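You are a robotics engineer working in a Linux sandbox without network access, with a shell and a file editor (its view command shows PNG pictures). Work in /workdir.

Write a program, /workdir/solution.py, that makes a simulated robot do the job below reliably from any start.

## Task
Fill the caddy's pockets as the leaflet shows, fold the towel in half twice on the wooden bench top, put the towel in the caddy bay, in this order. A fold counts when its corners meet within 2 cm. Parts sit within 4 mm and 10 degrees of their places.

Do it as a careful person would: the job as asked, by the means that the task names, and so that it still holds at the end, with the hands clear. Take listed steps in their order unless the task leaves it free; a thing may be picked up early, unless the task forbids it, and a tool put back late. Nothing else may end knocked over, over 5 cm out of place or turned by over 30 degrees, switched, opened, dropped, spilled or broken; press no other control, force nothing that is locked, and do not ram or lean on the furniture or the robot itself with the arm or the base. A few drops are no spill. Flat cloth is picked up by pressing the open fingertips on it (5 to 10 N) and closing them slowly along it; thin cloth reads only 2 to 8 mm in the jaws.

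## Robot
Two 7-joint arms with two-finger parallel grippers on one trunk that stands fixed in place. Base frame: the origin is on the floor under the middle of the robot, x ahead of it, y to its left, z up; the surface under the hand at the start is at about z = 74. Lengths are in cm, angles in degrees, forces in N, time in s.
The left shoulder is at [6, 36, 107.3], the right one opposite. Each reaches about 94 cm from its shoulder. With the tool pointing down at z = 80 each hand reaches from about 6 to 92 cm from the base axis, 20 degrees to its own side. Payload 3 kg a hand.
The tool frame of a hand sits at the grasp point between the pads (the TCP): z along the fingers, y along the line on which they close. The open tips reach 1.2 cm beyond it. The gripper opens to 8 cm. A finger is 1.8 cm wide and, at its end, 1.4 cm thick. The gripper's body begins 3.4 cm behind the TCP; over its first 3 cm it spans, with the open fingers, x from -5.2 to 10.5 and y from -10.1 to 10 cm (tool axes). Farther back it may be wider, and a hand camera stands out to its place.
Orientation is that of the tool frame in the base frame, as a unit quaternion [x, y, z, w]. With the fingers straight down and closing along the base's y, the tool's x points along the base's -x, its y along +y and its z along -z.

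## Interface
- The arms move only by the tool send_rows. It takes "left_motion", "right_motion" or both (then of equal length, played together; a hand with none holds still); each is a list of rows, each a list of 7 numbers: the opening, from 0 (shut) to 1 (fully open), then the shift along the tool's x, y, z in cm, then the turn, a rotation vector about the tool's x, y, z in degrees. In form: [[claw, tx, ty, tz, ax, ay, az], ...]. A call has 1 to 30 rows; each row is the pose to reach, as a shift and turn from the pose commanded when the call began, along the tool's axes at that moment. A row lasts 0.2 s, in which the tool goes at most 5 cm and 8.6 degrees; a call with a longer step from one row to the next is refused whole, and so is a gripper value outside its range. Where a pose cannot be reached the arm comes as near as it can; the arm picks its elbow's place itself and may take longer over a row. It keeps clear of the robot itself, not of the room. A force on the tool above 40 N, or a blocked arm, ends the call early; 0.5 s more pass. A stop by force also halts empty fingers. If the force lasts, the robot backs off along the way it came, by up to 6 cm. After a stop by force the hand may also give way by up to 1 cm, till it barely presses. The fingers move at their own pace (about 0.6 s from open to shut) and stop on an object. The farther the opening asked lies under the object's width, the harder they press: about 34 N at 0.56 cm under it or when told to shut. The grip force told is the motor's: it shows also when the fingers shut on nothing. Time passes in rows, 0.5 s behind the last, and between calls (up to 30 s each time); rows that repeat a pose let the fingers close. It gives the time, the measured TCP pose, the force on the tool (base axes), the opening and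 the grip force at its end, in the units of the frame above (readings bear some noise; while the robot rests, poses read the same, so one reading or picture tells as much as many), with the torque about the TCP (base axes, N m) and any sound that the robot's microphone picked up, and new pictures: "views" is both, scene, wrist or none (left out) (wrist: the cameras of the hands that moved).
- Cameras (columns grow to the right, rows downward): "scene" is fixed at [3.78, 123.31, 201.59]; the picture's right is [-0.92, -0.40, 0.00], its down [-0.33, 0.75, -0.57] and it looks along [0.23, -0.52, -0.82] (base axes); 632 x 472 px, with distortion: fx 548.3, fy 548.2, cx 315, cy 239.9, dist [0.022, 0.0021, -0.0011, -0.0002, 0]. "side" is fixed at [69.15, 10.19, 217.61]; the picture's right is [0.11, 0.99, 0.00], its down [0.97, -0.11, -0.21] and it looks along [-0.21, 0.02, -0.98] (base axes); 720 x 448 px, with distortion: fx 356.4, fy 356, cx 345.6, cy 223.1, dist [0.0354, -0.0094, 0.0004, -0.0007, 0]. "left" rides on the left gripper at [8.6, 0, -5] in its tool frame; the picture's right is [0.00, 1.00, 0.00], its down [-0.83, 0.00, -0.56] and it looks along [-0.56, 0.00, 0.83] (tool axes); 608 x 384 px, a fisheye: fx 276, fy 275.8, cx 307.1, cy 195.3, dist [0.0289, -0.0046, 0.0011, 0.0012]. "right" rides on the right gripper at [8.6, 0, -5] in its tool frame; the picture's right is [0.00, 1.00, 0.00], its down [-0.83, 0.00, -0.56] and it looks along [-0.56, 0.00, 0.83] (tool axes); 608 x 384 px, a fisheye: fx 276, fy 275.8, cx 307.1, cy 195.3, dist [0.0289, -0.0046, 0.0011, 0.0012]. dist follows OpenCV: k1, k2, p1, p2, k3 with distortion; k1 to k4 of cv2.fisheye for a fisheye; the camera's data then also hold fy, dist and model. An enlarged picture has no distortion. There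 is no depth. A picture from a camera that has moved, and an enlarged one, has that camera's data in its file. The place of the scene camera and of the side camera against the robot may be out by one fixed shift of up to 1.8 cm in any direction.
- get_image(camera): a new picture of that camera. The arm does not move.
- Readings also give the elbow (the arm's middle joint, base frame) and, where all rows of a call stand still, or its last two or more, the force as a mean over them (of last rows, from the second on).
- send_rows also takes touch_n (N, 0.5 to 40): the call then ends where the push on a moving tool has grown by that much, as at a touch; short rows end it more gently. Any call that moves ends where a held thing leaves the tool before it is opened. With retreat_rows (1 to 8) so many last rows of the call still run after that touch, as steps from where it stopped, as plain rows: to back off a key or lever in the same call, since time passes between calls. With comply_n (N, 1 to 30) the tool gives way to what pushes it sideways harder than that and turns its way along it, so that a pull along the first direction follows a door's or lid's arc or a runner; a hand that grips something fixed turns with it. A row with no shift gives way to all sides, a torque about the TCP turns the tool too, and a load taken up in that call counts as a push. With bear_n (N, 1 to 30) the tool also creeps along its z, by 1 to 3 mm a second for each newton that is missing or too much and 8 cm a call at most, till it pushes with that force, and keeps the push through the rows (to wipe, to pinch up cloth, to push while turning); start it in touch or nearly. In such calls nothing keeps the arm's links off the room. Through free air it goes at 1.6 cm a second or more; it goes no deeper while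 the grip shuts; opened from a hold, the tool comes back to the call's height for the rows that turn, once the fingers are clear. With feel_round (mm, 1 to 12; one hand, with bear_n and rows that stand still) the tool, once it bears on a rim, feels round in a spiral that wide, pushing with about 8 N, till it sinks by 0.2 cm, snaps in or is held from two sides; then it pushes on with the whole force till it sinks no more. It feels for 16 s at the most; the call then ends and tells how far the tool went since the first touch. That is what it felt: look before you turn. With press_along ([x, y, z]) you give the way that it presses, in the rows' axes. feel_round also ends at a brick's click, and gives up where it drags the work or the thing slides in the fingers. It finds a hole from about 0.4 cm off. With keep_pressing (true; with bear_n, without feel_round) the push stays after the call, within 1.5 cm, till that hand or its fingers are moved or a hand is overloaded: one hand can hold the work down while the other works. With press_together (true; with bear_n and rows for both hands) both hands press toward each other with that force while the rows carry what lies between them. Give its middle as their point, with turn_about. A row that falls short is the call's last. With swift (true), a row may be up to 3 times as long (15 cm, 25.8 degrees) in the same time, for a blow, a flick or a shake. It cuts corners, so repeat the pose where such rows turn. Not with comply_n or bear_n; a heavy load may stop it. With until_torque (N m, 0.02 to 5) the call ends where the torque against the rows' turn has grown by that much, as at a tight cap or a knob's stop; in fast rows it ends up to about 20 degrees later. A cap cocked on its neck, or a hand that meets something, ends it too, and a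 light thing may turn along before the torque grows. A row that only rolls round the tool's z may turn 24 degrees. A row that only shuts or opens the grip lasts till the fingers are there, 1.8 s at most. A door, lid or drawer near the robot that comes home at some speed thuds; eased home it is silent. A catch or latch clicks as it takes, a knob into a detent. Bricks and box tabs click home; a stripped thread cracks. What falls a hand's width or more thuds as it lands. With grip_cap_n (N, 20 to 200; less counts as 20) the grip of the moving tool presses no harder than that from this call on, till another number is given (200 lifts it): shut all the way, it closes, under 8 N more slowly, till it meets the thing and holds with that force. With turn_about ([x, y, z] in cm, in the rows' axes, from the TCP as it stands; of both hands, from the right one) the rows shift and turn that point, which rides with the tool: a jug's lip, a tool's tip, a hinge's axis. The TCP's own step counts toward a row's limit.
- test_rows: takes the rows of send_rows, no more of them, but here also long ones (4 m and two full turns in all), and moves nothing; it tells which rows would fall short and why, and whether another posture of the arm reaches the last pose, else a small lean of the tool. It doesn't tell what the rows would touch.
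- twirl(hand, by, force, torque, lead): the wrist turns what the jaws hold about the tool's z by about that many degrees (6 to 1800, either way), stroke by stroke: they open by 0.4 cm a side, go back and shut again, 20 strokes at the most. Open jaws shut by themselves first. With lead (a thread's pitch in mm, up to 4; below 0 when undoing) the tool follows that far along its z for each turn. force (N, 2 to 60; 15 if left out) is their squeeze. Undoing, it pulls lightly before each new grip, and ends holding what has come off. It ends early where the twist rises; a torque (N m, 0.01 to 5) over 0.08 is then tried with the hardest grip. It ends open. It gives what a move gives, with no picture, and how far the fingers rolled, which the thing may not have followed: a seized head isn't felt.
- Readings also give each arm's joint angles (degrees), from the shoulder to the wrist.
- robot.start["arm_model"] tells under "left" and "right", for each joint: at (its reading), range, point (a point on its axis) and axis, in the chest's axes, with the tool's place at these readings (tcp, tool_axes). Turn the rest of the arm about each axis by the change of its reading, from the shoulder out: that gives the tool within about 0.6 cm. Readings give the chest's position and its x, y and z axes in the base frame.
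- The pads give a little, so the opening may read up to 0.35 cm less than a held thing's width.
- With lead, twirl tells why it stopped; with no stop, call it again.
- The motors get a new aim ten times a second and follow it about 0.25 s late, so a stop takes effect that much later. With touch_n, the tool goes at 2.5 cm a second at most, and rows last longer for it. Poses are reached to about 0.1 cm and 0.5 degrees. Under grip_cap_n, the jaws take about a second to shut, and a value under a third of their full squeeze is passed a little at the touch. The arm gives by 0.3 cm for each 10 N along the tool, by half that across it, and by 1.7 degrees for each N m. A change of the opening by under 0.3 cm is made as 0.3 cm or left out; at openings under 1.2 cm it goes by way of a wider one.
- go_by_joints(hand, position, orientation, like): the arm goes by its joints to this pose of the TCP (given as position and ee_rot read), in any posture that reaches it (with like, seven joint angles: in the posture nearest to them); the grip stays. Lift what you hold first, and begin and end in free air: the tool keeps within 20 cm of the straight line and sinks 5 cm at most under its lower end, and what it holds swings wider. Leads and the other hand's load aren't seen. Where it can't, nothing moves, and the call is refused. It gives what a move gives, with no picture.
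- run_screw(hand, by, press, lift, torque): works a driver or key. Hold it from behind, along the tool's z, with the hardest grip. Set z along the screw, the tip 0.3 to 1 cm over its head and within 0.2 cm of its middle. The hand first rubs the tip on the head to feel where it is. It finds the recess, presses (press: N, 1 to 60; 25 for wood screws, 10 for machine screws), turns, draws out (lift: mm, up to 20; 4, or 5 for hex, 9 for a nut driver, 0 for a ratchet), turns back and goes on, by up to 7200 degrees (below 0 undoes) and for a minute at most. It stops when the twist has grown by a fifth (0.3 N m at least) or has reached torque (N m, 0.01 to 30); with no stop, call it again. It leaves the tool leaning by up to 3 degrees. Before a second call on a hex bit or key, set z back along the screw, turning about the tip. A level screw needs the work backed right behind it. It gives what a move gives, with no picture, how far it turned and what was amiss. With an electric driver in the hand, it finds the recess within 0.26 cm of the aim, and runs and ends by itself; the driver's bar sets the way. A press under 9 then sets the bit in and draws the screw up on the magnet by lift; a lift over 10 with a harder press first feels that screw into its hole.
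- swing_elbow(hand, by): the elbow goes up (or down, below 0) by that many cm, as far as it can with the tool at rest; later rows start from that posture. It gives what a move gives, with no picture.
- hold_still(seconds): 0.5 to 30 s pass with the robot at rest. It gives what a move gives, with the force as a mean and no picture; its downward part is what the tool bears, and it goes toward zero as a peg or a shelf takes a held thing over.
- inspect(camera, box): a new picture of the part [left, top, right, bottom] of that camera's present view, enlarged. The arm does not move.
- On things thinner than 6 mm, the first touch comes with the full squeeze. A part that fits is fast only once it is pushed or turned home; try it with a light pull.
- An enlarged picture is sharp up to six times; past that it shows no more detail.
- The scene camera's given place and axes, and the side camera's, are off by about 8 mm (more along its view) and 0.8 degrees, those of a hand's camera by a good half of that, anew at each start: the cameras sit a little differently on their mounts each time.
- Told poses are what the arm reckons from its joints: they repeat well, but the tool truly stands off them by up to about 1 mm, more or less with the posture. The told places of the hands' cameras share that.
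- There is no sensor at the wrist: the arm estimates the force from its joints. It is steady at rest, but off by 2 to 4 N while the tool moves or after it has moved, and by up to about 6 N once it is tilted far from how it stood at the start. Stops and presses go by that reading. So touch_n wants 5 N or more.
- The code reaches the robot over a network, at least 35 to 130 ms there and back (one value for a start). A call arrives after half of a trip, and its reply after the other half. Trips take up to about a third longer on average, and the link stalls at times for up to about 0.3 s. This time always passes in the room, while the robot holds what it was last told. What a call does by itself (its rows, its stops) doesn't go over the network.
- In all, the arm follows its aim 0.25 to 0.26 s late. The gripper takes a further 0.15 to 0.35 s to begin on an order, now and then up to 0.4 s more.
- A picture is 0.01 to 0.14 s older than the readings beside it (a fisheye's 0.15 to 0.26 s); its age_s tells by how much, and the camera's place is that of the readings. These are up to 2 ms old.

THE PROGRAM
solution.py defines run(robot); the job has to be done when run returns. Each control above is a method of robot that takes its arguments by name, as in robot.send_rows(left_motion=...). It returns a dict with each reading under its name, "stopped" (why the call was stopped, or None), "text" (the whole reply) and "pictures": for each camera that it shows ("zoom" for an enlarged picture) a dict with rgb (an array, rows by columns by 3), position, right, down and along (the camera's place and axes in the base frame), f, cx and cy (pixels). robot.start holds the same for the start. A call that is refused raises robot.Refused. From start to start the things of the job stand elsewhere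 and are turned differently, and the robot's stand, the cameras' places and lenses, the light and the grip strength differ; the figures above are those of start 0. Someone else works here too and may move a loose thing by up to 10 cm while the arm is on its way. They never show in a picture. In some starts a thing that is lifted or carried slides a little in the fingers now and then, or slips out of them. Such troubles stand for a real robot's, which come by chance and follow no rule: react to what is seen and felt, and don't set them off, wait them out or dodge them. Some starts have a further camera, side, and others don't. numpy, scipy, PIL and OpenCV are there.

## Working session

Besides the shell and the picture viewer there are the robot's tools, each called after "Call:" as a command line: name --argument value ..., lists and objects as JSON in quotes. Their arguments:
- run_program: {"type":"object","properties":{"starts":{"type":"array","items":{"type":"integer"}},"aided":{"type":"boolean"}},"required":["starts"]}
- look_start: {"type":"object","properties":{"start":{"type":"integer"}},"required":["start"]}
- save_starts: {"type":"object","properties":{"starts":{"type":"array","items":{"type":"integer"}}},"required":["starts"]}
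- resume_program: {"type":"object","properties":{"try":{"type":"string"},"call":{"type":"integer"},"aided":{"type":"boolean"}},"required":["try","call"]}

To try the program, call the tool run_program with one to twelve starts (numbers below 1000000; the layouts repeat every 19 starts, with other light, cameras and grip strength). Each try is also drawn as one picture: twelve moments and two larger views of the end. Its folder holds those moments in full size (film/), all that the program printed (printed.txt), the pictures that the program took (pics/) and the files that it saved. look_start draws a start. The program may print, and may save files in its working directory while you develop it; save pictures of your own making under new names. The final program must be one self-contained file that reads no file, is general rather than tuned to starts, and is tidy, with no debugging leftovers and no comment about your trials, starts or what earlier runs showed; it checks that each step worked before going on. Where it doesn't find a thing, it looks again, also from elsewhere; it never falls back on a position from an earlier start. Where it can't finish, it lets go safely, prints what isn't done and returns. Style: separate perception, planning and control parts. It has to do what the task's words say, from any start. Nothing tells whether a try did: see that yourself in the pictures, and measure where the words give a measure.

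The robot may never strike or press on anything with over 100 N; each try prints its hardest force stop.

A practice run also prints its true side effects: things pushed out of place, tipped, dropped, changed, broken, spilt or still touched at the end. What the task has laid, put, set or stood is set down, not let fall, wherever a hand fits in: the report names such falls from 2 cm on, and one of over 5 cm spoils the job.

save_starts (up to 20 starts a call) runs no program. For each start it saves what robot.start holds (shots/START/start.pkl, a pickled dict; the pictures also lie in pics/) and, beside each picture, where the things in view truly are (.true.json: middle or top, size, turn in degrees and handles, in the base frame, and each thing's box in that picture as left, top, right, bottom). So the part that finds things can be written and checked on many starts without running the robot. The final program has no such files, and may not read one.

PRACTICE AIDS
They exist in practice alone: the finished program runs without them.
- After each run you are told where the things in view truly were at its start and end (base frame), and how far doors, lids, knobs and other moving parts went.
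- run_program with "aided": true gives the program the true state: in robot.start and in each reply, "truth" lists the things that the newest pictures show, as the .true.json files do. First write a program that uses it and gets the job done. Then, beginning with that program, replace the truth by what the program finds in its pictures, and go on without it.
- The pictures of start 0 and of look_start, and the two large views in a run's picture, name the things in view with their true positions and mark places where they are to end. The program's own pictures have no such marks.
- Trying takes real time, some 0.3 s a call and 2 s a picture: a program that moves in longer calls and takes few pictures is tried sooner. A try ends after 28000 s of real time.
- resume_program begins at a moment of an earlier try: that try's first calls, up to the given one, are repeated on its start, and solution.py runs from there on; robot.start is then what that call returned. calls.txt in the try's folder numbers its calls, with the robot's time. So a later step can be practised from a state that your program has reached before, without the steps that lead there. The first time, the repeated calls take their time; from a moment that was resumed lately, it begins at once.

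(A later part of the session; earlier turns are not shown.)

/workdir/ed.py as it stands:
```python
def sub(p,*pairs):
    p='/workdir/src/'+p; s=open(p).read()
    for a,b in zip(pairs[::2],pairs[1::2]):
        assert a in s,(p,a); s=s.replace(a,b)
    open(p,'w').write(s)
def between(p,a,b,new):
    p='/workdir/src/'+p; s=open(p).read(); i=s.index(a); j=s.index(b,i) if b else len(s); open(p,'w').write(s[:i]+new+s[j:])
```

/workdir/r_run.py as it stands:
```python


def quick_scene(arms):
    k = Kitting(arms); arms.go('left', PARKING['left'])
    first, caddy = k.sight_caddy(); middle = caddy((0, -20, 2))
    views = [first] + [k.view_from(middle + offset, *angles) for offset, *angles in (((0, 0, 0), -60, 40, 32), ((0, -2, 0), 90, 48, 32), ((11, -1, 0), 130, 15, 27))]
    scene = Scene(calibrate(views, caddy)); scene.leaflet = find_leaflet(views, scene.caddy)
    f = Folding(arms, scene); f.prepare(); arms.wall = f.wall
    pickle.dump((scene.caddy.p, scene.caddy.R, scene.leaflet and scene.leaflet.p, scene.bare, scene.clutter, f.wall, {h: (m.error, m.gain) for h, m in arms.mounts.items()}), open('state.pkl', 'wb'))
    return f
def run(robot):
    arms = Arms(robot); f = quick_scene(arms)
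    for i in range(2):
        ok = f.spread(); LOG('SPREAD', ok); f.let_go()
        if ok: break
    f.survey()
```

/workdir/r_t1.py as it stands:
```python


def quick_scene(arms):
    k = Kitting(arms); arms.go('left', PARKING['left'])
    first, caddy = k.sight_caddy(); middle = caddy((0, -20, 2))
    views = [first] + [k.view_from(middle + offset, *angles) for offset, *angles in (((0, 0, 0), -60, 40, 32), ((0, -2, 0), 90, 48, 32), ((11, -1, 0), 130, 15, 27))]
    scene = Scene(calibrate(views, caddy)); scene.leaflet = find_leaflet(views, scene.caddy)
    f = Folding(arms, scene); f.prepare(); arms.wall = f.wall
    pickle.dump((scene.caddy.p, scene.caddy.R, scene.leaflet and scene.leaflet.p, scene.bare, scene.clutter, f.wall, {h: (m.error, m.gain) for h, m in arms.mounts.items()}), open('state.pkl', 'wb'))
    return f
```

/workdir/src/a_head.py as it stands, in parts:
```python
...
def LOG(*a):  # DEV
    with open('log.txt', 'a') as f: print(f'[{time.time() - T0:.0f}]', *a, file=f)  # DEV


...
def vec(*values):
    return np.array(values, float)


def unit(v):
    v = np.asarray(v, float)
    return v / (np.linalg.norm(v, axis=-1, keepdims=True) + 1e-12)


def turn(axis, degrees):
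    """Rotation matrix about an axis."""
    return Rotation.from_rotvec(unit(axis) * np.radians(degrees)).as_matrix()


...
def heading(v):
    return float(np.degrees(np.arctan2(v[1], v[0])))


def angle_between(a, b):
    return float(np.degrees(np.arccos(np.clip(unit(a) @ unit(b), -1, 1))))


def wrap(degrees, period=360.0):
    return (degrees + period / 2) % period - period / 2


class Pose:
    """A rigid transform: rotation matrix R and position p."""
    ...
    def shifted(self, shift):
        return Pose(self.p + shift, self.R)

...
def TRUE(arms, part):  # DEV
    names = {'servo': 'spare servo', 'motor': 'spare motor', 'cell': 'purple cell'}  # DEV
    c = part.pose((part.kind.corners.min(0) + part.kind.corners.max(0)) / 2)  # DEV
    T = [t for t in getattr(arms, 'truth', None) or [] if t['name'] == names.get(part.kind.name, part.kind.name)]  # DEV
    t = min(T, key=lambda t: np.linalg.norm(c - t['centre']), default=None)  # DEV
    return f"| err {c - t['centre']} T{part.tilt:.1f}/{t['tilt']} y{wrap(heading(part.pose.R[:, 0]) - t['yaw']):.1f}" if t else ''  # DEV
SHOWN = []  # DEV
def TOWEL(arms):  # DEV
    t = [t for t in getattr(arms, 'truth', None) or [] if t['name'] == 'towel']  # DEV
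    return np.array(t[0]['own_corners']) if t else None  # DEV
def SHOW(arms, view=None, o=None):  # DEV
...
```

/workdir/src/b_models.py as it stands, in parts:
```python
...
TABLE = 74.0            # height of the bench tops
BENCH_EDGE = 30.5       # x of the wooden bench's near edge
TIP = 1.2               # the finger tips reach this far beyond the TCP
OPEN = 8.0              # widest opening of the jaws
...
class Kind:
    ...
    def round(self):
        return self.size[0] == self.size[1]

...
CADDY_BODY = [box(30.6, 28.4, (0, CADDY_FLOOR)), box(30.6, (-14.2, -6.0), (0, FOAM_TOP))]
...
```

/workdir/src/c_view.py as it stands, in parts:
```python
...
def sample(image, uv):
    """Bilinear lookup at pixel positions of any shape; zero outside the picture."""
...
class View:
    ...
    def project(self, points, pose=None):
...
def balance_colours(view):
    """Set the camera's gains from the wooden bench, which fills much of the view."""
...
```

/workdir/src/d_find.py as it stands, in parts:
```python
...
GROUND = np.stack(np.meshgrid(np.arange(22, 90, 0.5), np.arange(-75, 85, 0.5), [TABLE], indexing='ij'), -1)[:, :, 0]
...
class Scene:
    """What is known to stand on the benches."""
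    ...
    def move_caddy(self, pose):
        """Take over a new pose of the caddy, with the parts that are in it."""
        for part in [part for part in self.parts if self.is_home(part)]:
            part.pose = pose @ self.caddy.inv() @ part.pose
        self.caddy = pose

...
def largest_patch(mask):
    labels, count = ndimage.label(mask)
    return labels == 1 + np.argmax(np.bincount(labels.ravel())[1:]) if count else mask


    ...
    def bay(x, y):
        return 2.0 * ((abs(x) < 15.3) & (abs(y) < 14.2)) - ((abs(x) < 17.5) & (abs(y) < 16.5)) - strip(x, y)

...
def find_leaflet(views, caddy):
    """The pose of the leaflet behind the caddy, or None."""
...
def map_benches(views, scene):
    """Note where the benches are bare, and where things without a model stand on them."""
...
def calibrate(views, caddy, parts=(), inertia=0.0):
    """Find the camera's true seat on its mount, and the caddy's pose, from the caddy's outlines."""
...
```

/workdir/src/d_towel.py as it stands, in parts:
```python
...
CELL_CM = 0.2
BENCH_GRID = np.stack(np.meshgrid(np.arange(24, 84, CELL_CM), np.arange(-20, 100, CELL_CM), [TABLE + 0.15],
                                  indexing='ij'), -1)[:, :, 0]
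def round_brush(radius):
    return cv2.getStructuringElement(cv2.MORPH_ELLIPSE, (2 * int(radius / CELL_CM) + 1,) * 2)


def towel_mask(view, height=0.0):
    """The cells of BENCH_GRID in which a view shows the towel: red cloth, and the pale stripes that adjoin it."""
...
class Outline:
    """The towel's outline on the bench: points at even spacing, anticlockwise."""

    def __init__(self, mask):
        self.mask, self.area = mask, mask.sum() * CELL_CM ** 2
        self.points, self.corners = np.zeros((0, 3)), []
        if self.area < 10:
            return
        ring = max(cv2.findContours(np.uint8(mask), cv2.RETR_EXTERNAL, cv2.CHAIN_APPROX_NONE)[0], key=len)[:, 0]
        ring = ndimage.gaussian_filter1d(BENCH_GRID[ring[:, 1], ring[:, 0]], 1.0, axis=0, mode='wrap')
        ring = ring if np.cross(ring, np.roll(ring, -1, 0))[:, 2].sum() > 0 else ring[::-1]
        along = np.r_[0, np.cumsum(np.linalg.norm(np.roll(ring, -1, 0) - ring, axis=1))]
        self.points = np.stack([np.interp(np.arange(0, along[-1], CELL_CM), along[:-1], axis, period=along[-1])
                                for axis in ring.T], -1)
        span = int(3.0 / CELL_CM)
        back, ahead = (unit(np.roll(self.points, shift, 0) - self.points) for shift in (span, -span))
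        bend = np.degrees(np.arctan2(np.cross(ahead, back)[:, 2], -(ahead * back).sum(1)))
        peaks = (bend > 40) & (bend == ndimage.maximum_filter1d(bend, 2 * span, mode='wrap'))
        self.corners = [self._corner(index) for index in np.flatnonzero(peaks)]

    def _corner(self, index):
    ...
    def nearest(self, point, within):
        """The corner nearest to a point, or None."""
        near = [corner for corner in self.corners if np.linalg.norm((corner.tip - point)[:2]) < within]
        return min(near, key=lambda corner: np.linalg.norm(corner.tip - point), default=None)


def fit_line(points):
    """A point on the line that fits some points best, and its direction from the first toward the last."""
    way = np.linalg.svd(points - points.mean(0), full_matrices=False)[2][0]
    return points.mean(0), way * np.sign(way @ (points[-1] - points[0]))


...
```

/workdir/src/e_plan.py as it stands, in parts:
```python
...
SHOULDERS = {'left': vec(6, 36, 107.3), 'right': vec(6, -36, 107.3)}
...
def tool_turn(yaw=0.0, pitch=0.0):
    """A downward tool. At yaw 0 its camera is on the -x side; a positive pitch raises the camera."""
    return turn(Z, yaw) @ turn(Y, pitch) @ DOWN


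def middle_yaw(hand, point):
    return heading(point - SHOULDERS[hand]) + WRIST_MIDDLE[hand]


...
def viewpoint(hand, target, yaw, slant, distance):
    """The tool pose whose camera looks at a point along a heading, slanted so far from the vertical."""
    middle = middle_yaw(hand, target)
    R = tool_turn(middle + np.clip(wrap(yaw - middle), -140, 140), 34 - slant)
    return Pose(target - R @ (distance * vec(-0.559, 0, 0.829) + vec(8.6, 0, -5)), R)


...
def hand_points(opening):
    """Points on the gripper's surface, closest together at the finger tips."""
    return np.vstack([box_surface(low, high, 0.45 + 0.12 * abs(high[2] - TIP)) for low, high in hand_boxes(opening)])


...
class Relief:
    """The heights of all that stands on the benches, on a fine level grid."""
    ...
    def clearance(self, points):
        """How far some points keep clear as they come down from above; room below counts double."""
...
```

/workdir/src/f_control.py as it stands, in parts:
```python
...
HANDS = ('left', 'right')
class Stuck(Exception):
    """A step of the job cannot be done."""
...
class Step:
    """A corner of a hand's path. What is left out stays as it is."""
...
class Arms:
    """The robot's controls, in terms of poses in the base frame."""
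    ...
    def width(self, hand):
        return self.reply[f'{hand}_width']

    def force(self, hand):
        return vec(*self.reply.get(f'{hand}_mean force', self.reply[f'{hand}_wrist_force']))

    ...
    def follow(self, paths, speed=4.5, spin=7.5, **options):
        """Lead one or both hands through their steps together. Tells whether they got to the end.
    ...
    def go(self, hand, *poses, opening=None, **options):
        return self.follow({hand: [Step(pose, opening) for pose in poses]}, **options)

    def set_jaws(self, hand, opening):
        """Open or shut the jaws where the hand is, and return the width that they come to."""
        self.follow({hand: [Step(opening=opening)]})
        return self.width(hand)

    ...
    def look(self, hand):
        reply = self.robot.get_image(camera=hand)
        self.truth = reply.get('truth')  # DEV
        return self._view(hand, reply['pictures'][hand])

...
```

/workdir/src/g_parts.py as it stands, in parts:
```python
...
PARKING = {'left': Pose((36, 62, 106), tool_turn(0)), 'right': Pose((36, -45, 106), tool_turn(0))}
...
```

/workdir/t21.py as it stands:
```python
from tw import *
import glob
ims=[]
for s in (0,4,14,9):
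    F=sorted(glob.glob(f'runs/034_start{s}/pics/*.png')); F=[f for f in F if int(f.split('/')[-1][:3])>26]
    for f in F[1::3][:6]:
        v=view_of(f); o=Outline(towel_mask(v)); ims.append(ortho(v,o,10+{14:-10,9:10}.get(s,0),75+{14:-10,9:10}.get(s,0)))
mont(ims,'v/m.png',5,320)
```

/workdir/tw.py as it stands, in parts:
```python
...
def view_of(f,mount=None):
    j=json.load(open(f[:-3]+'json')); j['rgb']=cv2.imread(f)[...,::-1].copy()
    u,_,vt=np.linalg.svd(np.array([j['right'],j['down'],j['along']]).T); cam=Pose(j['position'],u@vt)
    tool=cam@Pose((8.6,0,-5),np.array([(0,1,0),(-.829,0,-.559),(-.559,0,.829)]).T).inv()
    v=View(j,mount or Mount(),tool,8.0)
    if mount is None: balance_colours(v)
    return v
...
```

View /workdir/v/m.png

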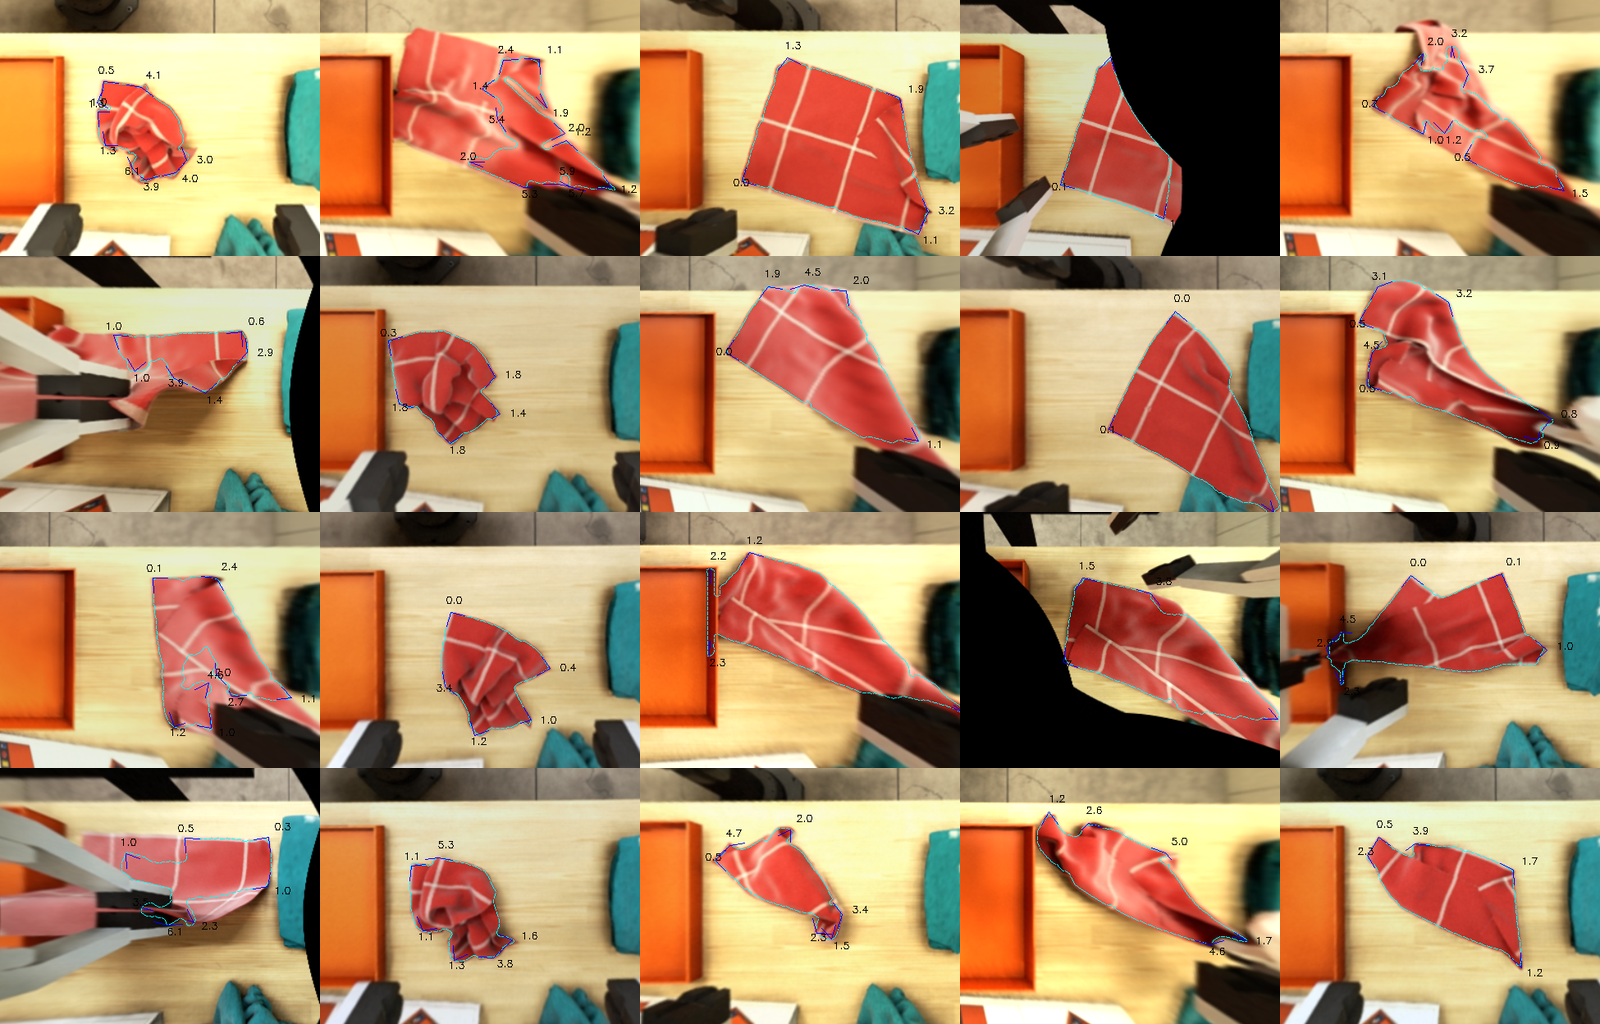

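```bash
cd /workdir; python - <<'E'
from ed import *
between('d_towel.py','def towel_mask','@dataclass(eq=False)\nclass Corner','''def towel_mask(view, height=0.0):
    """The cells of BENCH_GRID in which a view shows the towel: red cloth, and the pale stripes that adjoin it."""
    uv = view.project(BENCH_GRID + height * Z)
    r, g, b = np.moveaxis(sample(view.rgb, uv) + 6, -1, 0)
    clear = sample(view.clear, uv) > 0.5
    red = np.uint8(clear & (r - g > 0.2 * r + 8) & (g - b < 0.21 * (r - g)) & (b - g < 0.4 * (r - g)))
    red = cv2.morphologyEx(red, cv2.MORPH_OPEN, round_brush(0.4))
    pale = clear & (r * b > 0.96 * g * g) & (r > 1.06 * g) & (g - b < 0.14 * r) & (r > 70)
    cloth = cv2.morphologyEx(red | pale & cv2.dilate(red, round_brush(1.0)), cv2.MORPH_CLOSE, round_brush(0.4))
    return ndimage.binary_fill_holes(largest_patch(cv2.morphologyEx(cloth, cv2.MORPH_OPEN, round_brush(0.2)) > 0))


''')
E
OMP_NUM_THREADS=1 python t21.py
```

```text
(no output)
```

View /workdir/v/m.png

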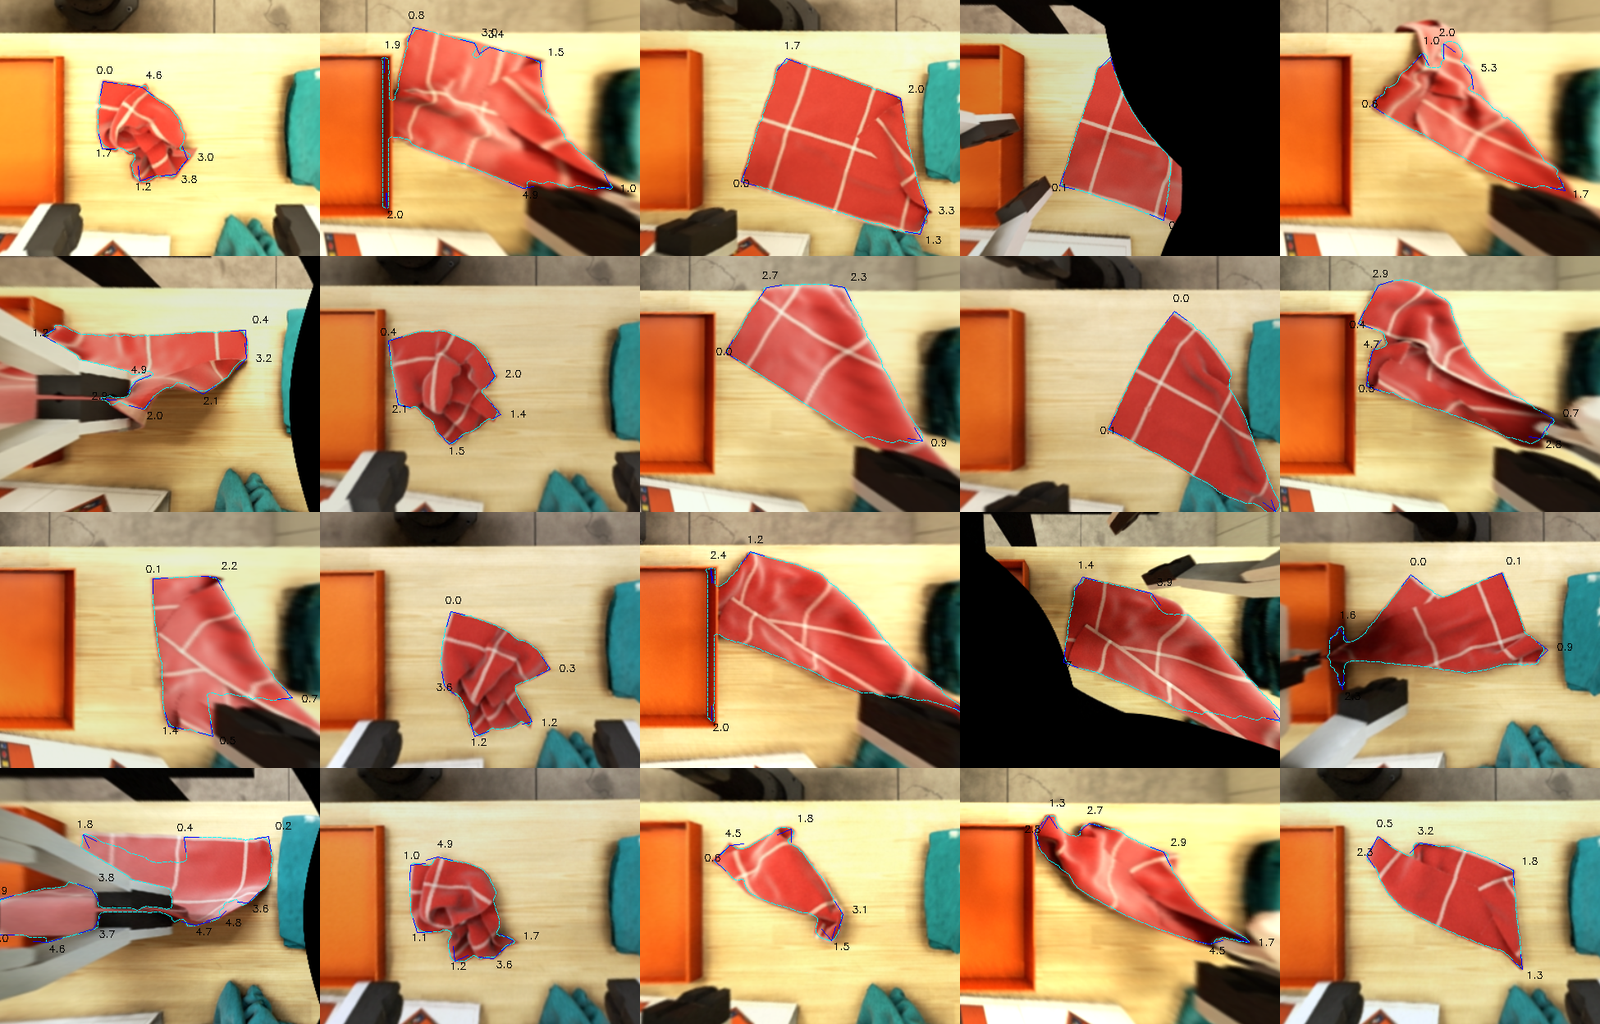

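```bash
cd /workdir; python - <<'E'
from ed import *
between('d_towel.py','def towel_mask','@dataclass(eq=False)\nclass Corner','''def in_sight(view, solids, height):
    """The cells of BENCH_GRID that a view shows, with some solids (each given by its corners) in the way."""
    eye, hidden = view.pose.p, np.zeros(BENCH_GRID.shape[:2], np.uint8)
    for corners in solids:
        spots = eye + (corners - eye) * (BENCH_GRID[0, 0, 2] + height - eye[2]) / np.minimum(corners[:, 2:] - eye[2], -1)
        cells = np.int32(((spots - BENCH_GRID[0, 0])[:, 1::-1] / CELL_CM).round())
        cv2.fillConvexPoly(hidden, cv2.convexHull(cells), 1)
    return (sample(view.clear, view.project(BENCH_GRID + height * Z)) > 0.5) & (cv2.dilate(hidden, round_brush(0.2)) == 0)


def towel_mask(view, seen, height):
    """The cells of BENCH_GRID in which a view shows the towel: red cloth, and the pale stripes that adjoin it."""
    r, g, b = np.moveaxis(sample(view.rgb, view.project(BENCH_GRID + height * Z)) + 6, -1, 0)
    red = np.uint8(seen & (r - g > 0.2 * r + 8) & (g - b < 0.21 * (r - g)) & (b - g < 0.4 * (r - g)))
    red = cv2.morphologyEx(red, cv2.MORPH_OPEN, round_brush(0.4))
    pale = seen & (r * b > 0.96 * g * g) & (r > 1.06 * g) & (g - b < 0.14 * r) & (r > 70)
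    cloth = cv2.morphologyEx(red | pale & cv2.dilate(red, round_brush(1.0)), cv2.MORPH_OPEN, round_brush(0.2))
    return cv2.morphologyEx(cloth, cv2.MORPH_CLOSE, round_brush(0.8)) > 0


def find_towel(views, caddy, height=0.0):
    """The towel's outline. From two sides, its raised parts count where they stand."""
    walls = [caddy(solid.corners) for solid in CADDY_BODY[1:]]
    seen = np.array([in_sight(view, walls, height) for view in views])
    masks = np.array([towel_mask(view, cells, height) for view, cells in zip(views, seen)])
    return Outline(ndimage.binary_fill_holes(largest_patch(masks.any(0) & (masks | ~seen).all(0))), seen.any(0))


''')
sub('d_towel.py','def __init__(self, mask):','def __init__(self, mask, seen):',
'''        self.corners = [self._corner(index) for index in np.flatnonzero(peaks)]
''','''        cells = (self.points - BENCH_GRID[0, 0])[:, 1::-1] / CELL_CM
        peaks &= sample(cv2.erode(np.float32(seen), round_brush(0.6), borderValue=0), cells) > 0.5
        self.corners = [self._corner(index) for index in np.flatnonzero(peaks)]
''',
'''def fit_line(points):''','''    def extent(self, way):
        """How far the outline reaches back and forth along a direction."""
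        return np.percentile(self.points @ way, (4, 96))


def is_edge(first, second, length):
    """Do two corners, in anticlockwise order, bound a flat and straight edge of this length?"""
    chord = second.tip - first.tip
    return (abs(np.linalg.norm(chord) - length) < 1.5 and max(first.doubt, second.doubt) < 0.8
            and max(angle_between(first.sides[1], chord), angle_between(second.sides[0], -chord)) < 12)


def fit_line(points):''',
'''default=None)


    def extent''','''default=None)

    def extent''')
E
cat > src/e_towel.py <<'E'


# ======================================================================================
# Planning: pinches and paths for the towel
# ======================================================================================

TOWEL_LONG, TOWEL_SHORT = 39.2, 28.0
HOLD_YAW = {'left': -90.0, 'right': 90.0}       # jaws closing along x, cameras on the outer sides
PINCH_LEVEL = TABLE + TIP + 0.25                # TCP height at which the tips touch a sheet of cloth
NEAR_EDGE = 35.5                                # x at which the towel's near edge is to lie
INSET = 1.2                                     # corners are held this far from the side edges


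def cloth_pose(hand, point, yaw=None, pitch=0.0):
    """A downward tool at a point, leaning outward as far as the arm needs to get there."""
    yaw, offset = HOLD_YAW[hand] if yaw is None else yaw, vec(*point) - SHOULDERS[hand]
    lack = np.hypot(*offset[:2]) - 78.0 + ((point[2] - 88.0) / 11) ** 2
    gain = 0.3 * max(np.cos(np.radians(yaw - heading(offset))), 0.3)
    return Pose(point, tool_turn(yaw, min(pitch, -min(lack / gain, 40)) if lack > 0 else pitch))


def at_height(point, height):
    return vec(*point[:2], TABLE + height)


@dataclass(eq=False)
class Pinch:
    """One finger pins the cloth, the other sweeps its edge in from outside and presses it against the first."""
    hand: str
    edge: np.ndarray        # where the sweep meets the edge
    way: np.ndarray         # from the pinning finger toward the sweeping one
    yaw: float
    depth: float = 3.3
    margin: float = 1.0

    @property
    def opening(self):
        return self.depth + self.margin

    def pose(self, closed=0.0, lift=0.0):
        """The tool's pose when the jaws have closed by this share."""
        point = self.edge + self.way * ((1 - closed) * self.opening / 2 - self.depth)
        level = cloth_pose(self.hand, (*self.edge[:2], PINCH_LEVEL), self.yaw)
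        return Pose((*point[:2], PINCH_LEVEL + lift), level.R)

    def fits(self, relief):
        return (angle_between(self.pose().R[:, 2], -Z) < 22 and self.edge[0] > BENCH_EDGE + 1.5
                and relief.clearance(self.pose(lift=0.3)(hand_points(self.opening))) > 0.2)


def yaw_along(way, near):
    """The yaw, nearest to a given one, at which the jaws close along a direction."""
    return near + wrap(heading(way) - 90 - near, 180)


def pinch_at(hand, corner, yaw):
    """The pinch of a corner by jaws that are turned to a yaw."""
    way = turn(Z, yaw) @ Y
    way = way * np.sign(way @ corner.outward)
    inside = corner.tip - INSET * np.sqrt(2) * corner.outward
    return Pinch(hand, inside + way * (way @ (corner.tip - inside)), way, yaw)


def plan_pinch(hand, corner, relief):
    """The best pinch of a corner that keeps clear of all else, or None."""
    def cost(pinch):
        return (angle_between(pinch.way, corner.outward) / 45 + angle_between(pinch.pose().R[:, 2], -Z) / 10
                + abs(pinch.yaw - HOLD_YAW[hand]) / 120)

    pinches = [pinch_at(hand, corner, yaw) for yaw in middle_yaw(hand, corner.tip) + np.arange(-135, 136, 10)]
    return next((pinch for pinch in sorted(pinches, key=cost)
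                 if angle_between(pinch.way, corner.outward) < 50 and pinch.fits(relief)), None)


@dataclass(eq=False)
class Edge:
    """A straight edge on the towel's near side, by its two ends."""
    left: np.ndarray
    right: np.ndarray

    @property
    def along(self):
        return unit(self.left - self.right)

    @property
    def inward(self):
        return np.cross(self.along, Z)

    def hold_point(self, hand):
        return self.left - INSET * self.along if hand == 'left' else self.right + INSET * self.along

    def pinch(self, hand):
        return Pinch(hand, self.hold_point(hand), -self.inward, yaw_along(self.inward, HOLD_YAW[hand]))


def near_edge(outline):
    """The towel's long edge, if it lies flat and faces the robot; else None."""
    for left, right in itertools.permutations(outline.corners, 2):
        if is_edge(left, right, TOWEL_LONG) and angle_between(left.tip - right.tip, Y) < 30:
            return Edge(left.tip, right.tip)
    return None


def partner_cost(corner, other):
    """How unlikely it is that a corner shares a long edge with the one at another point."""
    distance = np.linalg.norm(corner.tip - other)
    return corner.doubt + min(abs(distance - TOWEL_LONG + 1) / 3, 1.5 + abs(distance - 46) / 6)


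def landing(target, inward, half, short, height):
    """The last points of a fold: from over the crease down to where the held edge falls onto a target."""
    crease, radius = at_height(target + half * inward, height), half - short
    return [crease + share * radius * (np.sin(angle) * Z - np.cos(angle) * inward)
            for angle, share in ((np.radians(48), 0.88), (np.radians(20), 0.96), (0.0, 1.0))]
E
cat > src/h_towel.py <<'E'


# ======================================================================================
# The job, second step: the towel is spread out, folded and laid in the bay
# ======================================================================================

class Cloth:
    """The hands' ways of handling cloth."""

    def __init__(self, arms):
        self.arms, self.sweeper = arms, {}

    def holds(self, hand):
        return self.arms.openings[hand] == 0 and 0.06 < self.arms.width(hand) < 2.0

    def way(self, hand):
        """The level direction from the pinning finger to the sweeping one."""
        return unit(self.arms.pose(hand).R[:, 1] * (1, 1, 0)) * self.sweeper[hand]

    def raised(self, hand, height):
        pose = self.arms.pose(hand)
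        return pose.shifted(Z * max(TABLE + height - pose.p[2], 0))

    def hover(self, pinch):
        """Bring open jaws over their place, by way of a safe height."""
        return self.arms.follow({pinch.hand: [Step(self.raised(pinch.hand, 14)), Step(pinch.pose(lift=14), pinch.opening)]})

    def sweep(self, *pinches):
        """Press the finger tips down and close them along the cloth. Tells whether each hand has got it."""
        arms = self.arms
        self.sweeper.update({p.hand: np.sign(p.pose().R[:, 1] @ p.way) for p in pinches})
        if (arms.follow({p.hand: [Step(p.pose(lift=7), p.opening), Step(p.pose(lift=1.4))] for p in pinches}, speed=3)
                and arms.follow({p.hand: [Step(p.pose())] for p in pinches}, speed=0.6)):
            arms.follow({p.hand: [Step(rows=3), Step(p.pose(closed=1), 0.0, rows=7), Step()] for p in pinches}, bear_n=7)
        if arms.reply['stopped']:
            arms.follow({p.hand: [Step(opening=0.0), Step(rows=2)] for p in pinches})
        LOG('sweep', *[f'{p.hand} {p.edge[:2]} yaw {p.yaw:.0f} -> {arms.pose(p.hand).p} w{arms.width(p.hand)}' for p in pinches])  # DEV
        return all(self.holds(p.hand) for p in pinches)

    def release(self, *hands, opening=4.5):
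        """Let the sweeping fingers go back, so that the cloth springs flat again; then lift the hands off."""
        ends = {hand: self.arms.pose(hand).shifted(self.way(hand) * opening / 2) for hand in hands}
        self.arms.follow({hand: [Step(end, opening, rows=4), Step(rows=2), Step(end.shifted(8 * Z))]
                          for hand, end in ends.items()}, speed=2.5)

    def lead(self, *poses, **options):
        """Lead both hands through pairs of poses. Tells whether they got there and still hold the cloth."""
        done = self.arms.follow({hand: [Step(pair[hand]) for pair in poses] for hand in HANDS}, **options)
        return done and all(self.holds(hand) for hand in HANDS)


def abreast(x, y, height, span):
    """Poses of the hands side by side, the right one at y. Close together, they lean away from each other."""
    pitch = -np.clip(2 * (34 - span), 0, 25)
    return {hand: cloth_pose(hand, (x, y + span * (hand == 'left'), TABLE + height), pitch=pitch) for hand in HANDS}


class Folding:
    """Spreads the towel out on the bench, folds it twice and lays it in the caddy's bay."""

    def __init__(self, arms, scene):
        self.arms, self.scene, self.cloth = arms, scene, Cloth(arms)
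        self.relief = self.wall = None
        self.missed = []

    # ---- looking

    def prepare(self):
        """Calibrate the left camera on the caddy, and map what stands around the towel."""
        arms, scene, views = self.arms, self.scene, []
        arms.go('right', self.cloth.raised('right', 22), PARKING['right'])
        for spot, yaw, slant, distance in (((0, 38, 0), 0, 20, 42), ((0, 6, 0), 20, 20, 38), ((0, 2, 2), -70, 35, 32),
                                           ((2, 2, 2), -170, 12, 32), ((0, 45, 0), -110, 20, 40)):
            arms.go('left', viewpoint('left', scene.caddy(spot), yaw, slant, distance), opening=OPEN)
            views.append(arms.look('left'))
            if len(views) == 1:
                balance_colours(views[0])
        scene.move_caddy(calibrate(views[:4], scene.caddy, scene.parts, inertia=60))
        scene.leaflet = find_leaflet(views, scene.caddy) or scene.leaflet
        map_benches(views, scene)
        towel = ndimage.binary_dilation(sum(find_towel([view], scene.caddy).mask for view in views[::4]), iterations=12)
        scene.clutter &= sample(np.float32(towel), (GROUND - BENCH_GRID[0, 0])[..., 1::-1] / CELL_CM) < 0.5
        self.relief = Relief(scene, clutter_height=3.5)
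        self.wall = scene.caddy(np.array([(-15.3, 14.2, 0), (15.3, 14.2, 0)]))[:, 1].max()
        LOG('prepared', scene.caddy, arms.mounts['left'].error, 'leaflet', scene.leaflet, 'wall', self.wall)  # DEV

    def see(self, hand, height=0.0):
        view = self.arms.look(hand)
        outline = find_towel([view], self.scene.caddy, height)
        SHOW(self.arms, view, outline)  # DEV
        return outline

    def survey(self, y=24, yaws=(0, -90), height=0.0):
        """The towel's outline, seen from above a spot so far to the left of the caddy."""
        views = []
        for yaw in yaws:
            self.arms.go('left', self.cloth.raised('left', 18),
                         viewpoint('left', vec(47, self.wall + y, TABLE), yaw, 18, 42), opening=OPEN)
            views.append(self.arms.look('left'))
        outline = find_towel(views, self.scene.caddy, height)
        SHOW(self.arms, views[0], outline)  # DEV
        return outline

    # ---- spreading out

    def doubt(self, corner):
        """How unpromising a corner is to pinch, with the misses so far."""
        return corner.doubt + 0.7 * sum(np.linalg.norm(corner.tip - spot) < 4 for spot in self.missed)

    def take(self, hand, corners):
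        """Pinch the first of some corners that the hand can get at."""
        for corner in corners:
            pinch = plan_pinch(hand, corner, self.relief)
            if pinch and self.cloth.hover(pinch):
                closer = self.see(hand).nearest(corner.tip, 2.5)
                if self.cloth.sweep(closer and plan_pinch(hand, closer, self.relief) or pinch):
                    return True
                self.missed.append(corner.tip)
                self.cloth.release(hand)
                return False
        return False

    def trail(self, hand):
        """Let the towel hang from one hand, and trail it down so that the held tip lies in the right hand's reach."""
        arms, way = self.arms, turn(Z, -130) @ X
        tip = vec(36.5, self.wall + 5.5, TABLE)
        run = 41 if hand == 'left' else 14
        middle = middle_yaw(hand, tip)
        yaw = middle + np.clip(wrap(heading(way * self.cloth.sweeper[hand]) - 90 - middle), -120, 120)
        yaw = yaw if hand == 'left' else None

        def pose(distance, height):
            return cloth_pose(hand, at_height(tip - distance * way, height), yaw)

        arms.go(hand, self.cloth.raised(hand, 14), pose(run - 4, 44), pose(run + 3, 46), speed=4)
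        arms.follow({hand: [Step(rows=3), Step(pose(run, 36)), Step(pose(7, 6)), Step(pose(3.3, 2.8))]}, speed=2.5)
        self.cloth.release(hand)
        self.missed = []

    def take_pair(self, outline):
        """Take a corner in each hand, if the right one can reach a likely one."""
        near = [corner for corner in outline.corners
                if self.doubt(corner) < 1.3 and plan_pinch('right', corner, self.relief)]
        pairs = [(self.doubt(first) + partner_cost(second, first.tip) + self.doubt(second) - second.doubt, first, second)
                 for first in near for second in outline.corners if np.linalg.norm(second.tip - first.tip) > 29
                 and second.tip[1] > first.tip[1] + 12 and plan_pinch('left', second, self.relief)]
        cost, first, second = min(pairs, key=lambda pair: pair[0], default=(np.inf, None, None))
        LOG('pair', round(cost, 1), first, second)  # DEV
        if cost > 4:
            return False
        self.arms.go('left', cloth_pose('left', (45, self.wall + 42, TABLE + 24)))
        return self.take('right', [first]) and self.take('left', [second])

    def stretch(self):
        """Lift the towel between both hands and draw it taut. Returns the distance between them, or None."""
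        arms, cloth, y = self.arms, self.cloth, self.wall + 2
        span = np.clip(np.linalg.norm(arms.pose('left').p - arms.pose('right').p) - 3, 22, 44)
        if not cloth.lead({hand: cloth.raised(hand, 12) for hand in HANDS}, abreast(39, y, 34, span), speed=4):
            return None
        slack = arms.force('right')
        tr = []  # DEV
        while span < 48 and (arms.force('right') - slack)[1] < 2.0:
            span += 1.3
            if not (arms.go('left', abreast(39, y, 34, span)['left']) and all(cloth.holds(hand) for hand in HANDS)):
                return None
            tr.append((round(float(span), 1), round(float((arms.force('right') - slack)[1]), 1)))  # DEV
        LOG('stretched', tr[-4:], len(tr), slack, arms.width('left'), arms.width('right'))  # DEV
        return span - 1.0

    def lay(self, span):
        """Lay the lower half of the hanging towel down, its lowest edge along the bench's near edge."""
        hang = min(TOWEL_LONG * TOWEL_SHORT / (span + 2 * INSET), TOWEL_LONG)
        y = self.wall + min(5.0, 23.5 - span / 2)
        return (self.cloth.lead(abreast(37, y, hang + 2, span), abreast(NEAR_EDGE - 5, y, hang + 3, span), speed=3.5)
                and self.cloth.lead(abreast(NEAR_EDGE - 5, y, hang + 2, span), abreast(NEAR_EDGE - 4, y, hang - 4, span),
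                                    abreast(NEAR_EDGE + hang / 2 + 1, y, hang / 2 - 1, span), speed=2))

    def lowest_edge(self):
        """The edge that lies on the bench after a lay, if it is a flat long one."""
        ends = [min([corner for corner in self.see(hand).corners if corner.doubt < 0.8 and corner.tip[0] < NEAR_EDGE + 6
                     and abs(corner.tip[1] - self.arms.pose(hand).p[1]) < 6], key=lambda c: c.doubt, default=None)
                for hand in HANDS]
        return Edge(ends[0].tip, ends[1].tip) if all(ends) and is_edge(*ends, TOWEL_LONG) else None

    def try_partners(self):
        """With the right hand keeping its hold, let the left one take other corners till a long edge lies flat."""
        for _ in range(3):
            span = self.stretch()
            if span is None or not self.lay(span) or abs(span - (TOWEL_LONG - 3)) < 3 and self.lowest_edge():
                return
            self.cloth.release('left')
            outline, held = self.survey(28, yaws=(-90,)), self.arms.pose('right').p
            corners = [corner for corner in outline.corners if np.linalg.norm((corner.tip - held)[:2]) > 25]
            held = held + 4.5 * unit(held - outline.points.mean(0))
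            LOG('choice', [(corner, round(float(partner_cost(corner, held)), 1), round(float(np.linalg.norm(corner.tip - held)), 1)) for corner in corners])  # DEV
            if not self.take('left', sorted(corners, key=lambda corner: partner_cost(corner, held))):
                return

    def let_go(self):
        """Lay down whatever the hands hold, and take the right one out of the way."""
        arms, cloth = self.arms, self.cloth
        shut = [hand for hand in HANDS if arms.openings[hand] == 0]
        if any(cloth.holds(hand) and arms.pose(hand).p[2] > TABLE + 22 for hand in shut):
            holder = 'left' if cloth.holds('left') else 'right'
            other = 'right' if holder == 'left' else 'left'
            arms.set_jaws(other, OPEN)
            arms.go(other, cloth.raised(other, 26), self.aside(other))
            self.trail(holder)
        elif shut:
            cloth.release(*shut)
        arms.go('right', cloth.raised('right', 16), self.aside('right'))

    def aside(self, hand):
        return cloth_pose(hand, (38, self.wall + (50 if hand == 'left' else -42), TABLE + 28))

    def spread(self):
        """Bring the towel to lie with a long edge flat along the bench's near edge, and return that edge."""
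        for _ in range(12):
            outline = self.survey()
            edge = near_edge(outline)
            if edge and all(edge.pinch(hand).fits(self.relief) for hand in HANDS):
                return edge
            if self.take_pair(outline):
                self.try_partners()
            elif not self.cloth.holds('right') and self.take('left', sorted(outline.corners, key=self.doubt)):
                self.trail('left')
            self.let_go()
        raise Stuck('the towel could not be spread out')

    # ---- folding

    def fold_lengthwise(self, edge):
        """Lift the towel by its near edge, lay its lower half down and bring the held edge onto the lowest one."""
        cloth, span = self.cloth, np.linalg.norm(edge.left - edge.right) - 2 * INSET
        if not all(cloth.hover(edge.pinch(hand)) for hand in HANDS):
            return None
        ends = [self.see(hand).nearest(end, 2.0) for hand, end in zip(HANDS, (edge.left, edge.right))]
        if not all(ends):
            return None
        edge = Edge(ends[0].tip, ends[1].tip)
        if not (cloth.sweep(*[edge.pinch(hand) for hand in HANDS])
                and cloth.lead({hand: cloth.raised(hand, 10) for hand in HANDS}, speed=3) and self.lay(span)):
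            return None
        edge = self.lowest_edge()
        if edge is None:
            return None
        paths = {hand: [cloth_pose(hand, point, edge.pinch(hand).yaw)
                        for point in landing(edge.hold_point(hand), edge.inward, TOWEL_SHORT / 2, 3.0, 2.4)] for hand in HANDS}
        if not cloth.lead(*[dict(zip(HANDS, pair)) for pair in zip(*paths.values())], speed=1.5):
            return None
        MARK(self.arms, 'held 1', edge.left, edge.right)  # DEV
        cloth.release(*HANDS)
        return edge

    def fold_across(self, edge):
        """Lay the right end of the strip onto the left one."""
        arms, cloth, half = self.arms, self.cloth, TOWEL_LONG / 2
        outline = self.survey(yaws=(0,))
        MARK(self.arms, 'FOLD1', edge.left, edge.right)  # DEV
        ends = [outline.nearest(end, 3.0) for end in (edge.left, edge.right)]
        edge = Edge(ends[0].tip, ends[1].tip) if all(ends) else edge
        along, inset = edge.along, 6.0 * edge.inward
        pinch = Pinch('left', edge.right + inset, -along, yaw_along(along, 0), depth=3.6, margin=1.2)
        if not (pinch.fits(self.relief) and cloth.hover(pinch) and cloth.sweep(pinch)):
            LOG('no pinch', pinch.fits(self.relief), pinch)  # DEV
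            return None
        crease, radius = at_height(pinch.edge + half * along, 1.4), half - 4.2
        arms.go('left', *[cloth_pose('left', crease + radius * (np.sin(angle) * Z - np.cos(angle) * along), pinch.yaw)
                          for angle in np.radians((25, 55, 90))], speed=2)
        target = self.see('left').nearest(edge.left, 3.0)
        target = target.tip if target else edge.left
        arms.go('left', *[cloth_pose('left', point, pinch.yaw) for point in landing(target + inset, -along, half, 3.9, 3.0)],
                speed=1.5)
        MARK(self.arms, 'held 2', target)  # DEV
        cloth.sweeper['left'] *= -1
        cloth.release('left')
        return Edge(target, target - half * along)

    def stow(self, edge):
        """Draw the packet by its last crease over the caddy's wall and round into the bay."""
        arms, cloth, caddy = self.arms, self.cloth, self.scene.caddy
        outline = self.survey(32, height=0.6)
        MARK(self.arms, 'FOLD2', edge.left)  # DEV
        spine = outline.extent(edge.along)[0] * edge.along + outline.extent(edge.inward).mean() * edge.inward
        pinch = Pinch('left', spine, -edge.along, yaw_along(edge.along, 0), depth=3.8, margin=1.6)
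        if not (cloth.hover(pinch) and cloth.sweep(pinch)):
            return False
        start = arms.pose('left')
        path = [Pose(at_height(start.p - 2 * edge.along, 3.0), start.R)]
        path += [Pose(caddy(point), tool_turn(yaw, pitch)) for point, yaw, pitch in (
            ((-7.5, 19, 5.0), 0, 0), ((-7.0, 11, 5.0), 3, 0), ((-5.0, 5, 4.2), 15, 5), ((0, 2.5, 3.6), 45, 12), ((8.5, 3, 3.3), 72, 12))]
        for pose in path:  # DEV
            arms.go('left', pose, speed=1.5); MARK(arms, 'carry', pose.p)  # DEV
        arms.go('left', path[-1], speed=1.5)
        cloth.release('left', opening=3.0)
        self.survey(-9, yaws=(0,), height=1.0)
        MARK(self.arms, 'STOWED')  # DEV
        return True
E
cat >> src/a_head.py <<'E'
def MARK(arms, tag, *more):  # DEV
    if tag[0].islower(): arms.look('left')  # DEV
    C = TOWEL(arms)  # DEV
    if C is None: return LOG('@', tag, 'unseen')  # DEV
    d = lambda i, j: round(float(np.linalg.norm(C[i] - C[j])), 1)  # DEV
    LOG('@', tag, f'pairs {d(0, 1)} {d(2, 3)} max {max(d(i, j) for i in range(4) for j in range(i))}', C.tolist(), *more)  # DEV
E
cat > r_t2.py <<'E'
def run(robot):
    arms = Arms(robot); f = quick_scene(arms)
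    try:
        for i in range(3):
            edge = f.spread(); LOG('SPREAD', arms.reply['time_s'])
            edge = f.fold_lengthwise(edge); f.let_go()
            if edge: break
        edge = edge and f.fold_across(edge)
        edge and f.stow(edge)
    except Stuck as e: LOG('STUCK', e)
    except Exception: LOG(__import__('traceback').format_exc())
E
cat r_t1.py r_t2.py > r_run.py; python build.py r_run.py; cat > t22.py <<'E'
from tw import *
caddy=Pose((50.5,-.9,74))
v=view_of(sorted(glob.glob('runs/034_start14/pics/*left.png'))[-1]); o=find_towel([v],caddy); print(o.corners,near_edge(o))
sc=Scene(caddy); sc.clutter=np.zeros(GROUND.shape[:2],bool); R=Relief(sc)
t=time.time(); print([plan_pinch(h,c,R) for c in o.corners for h in HANDS][:3],time.time()-t)
E
python t22.py
```

```text
2194 lines
[(37.8,16.8 a93 s38/13), (53.6,15.0 a72 s2/6), (55.7,54.8 a93 s39/15), (39.4,55.1 a103 s4/38)] None
[Pinch(hand='left', edge=array([37.68, 16.93, 74.15]), way=array([-0.78, -0.63, -0.  ]), yaw=np.float64(-51.11128646107781), depth=3.3, margin=1.0), Pinch(hand='right', edge=array([37.69, 16.92, 74.15]), way=array([-0.78, -0.63,  0.  ]), yaw=np.float64(128.99133596686315), depth=3.3, margin=1.0), Pinch(hand='left', edge=array([54.03, 15.98, 74.15]), way=array([ 0.92, -0.4 ,  0.  ]), yaw=np.float64(-113.79240315287642), depth=3.3, margin=1.0)] 0.028939008712768555
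```

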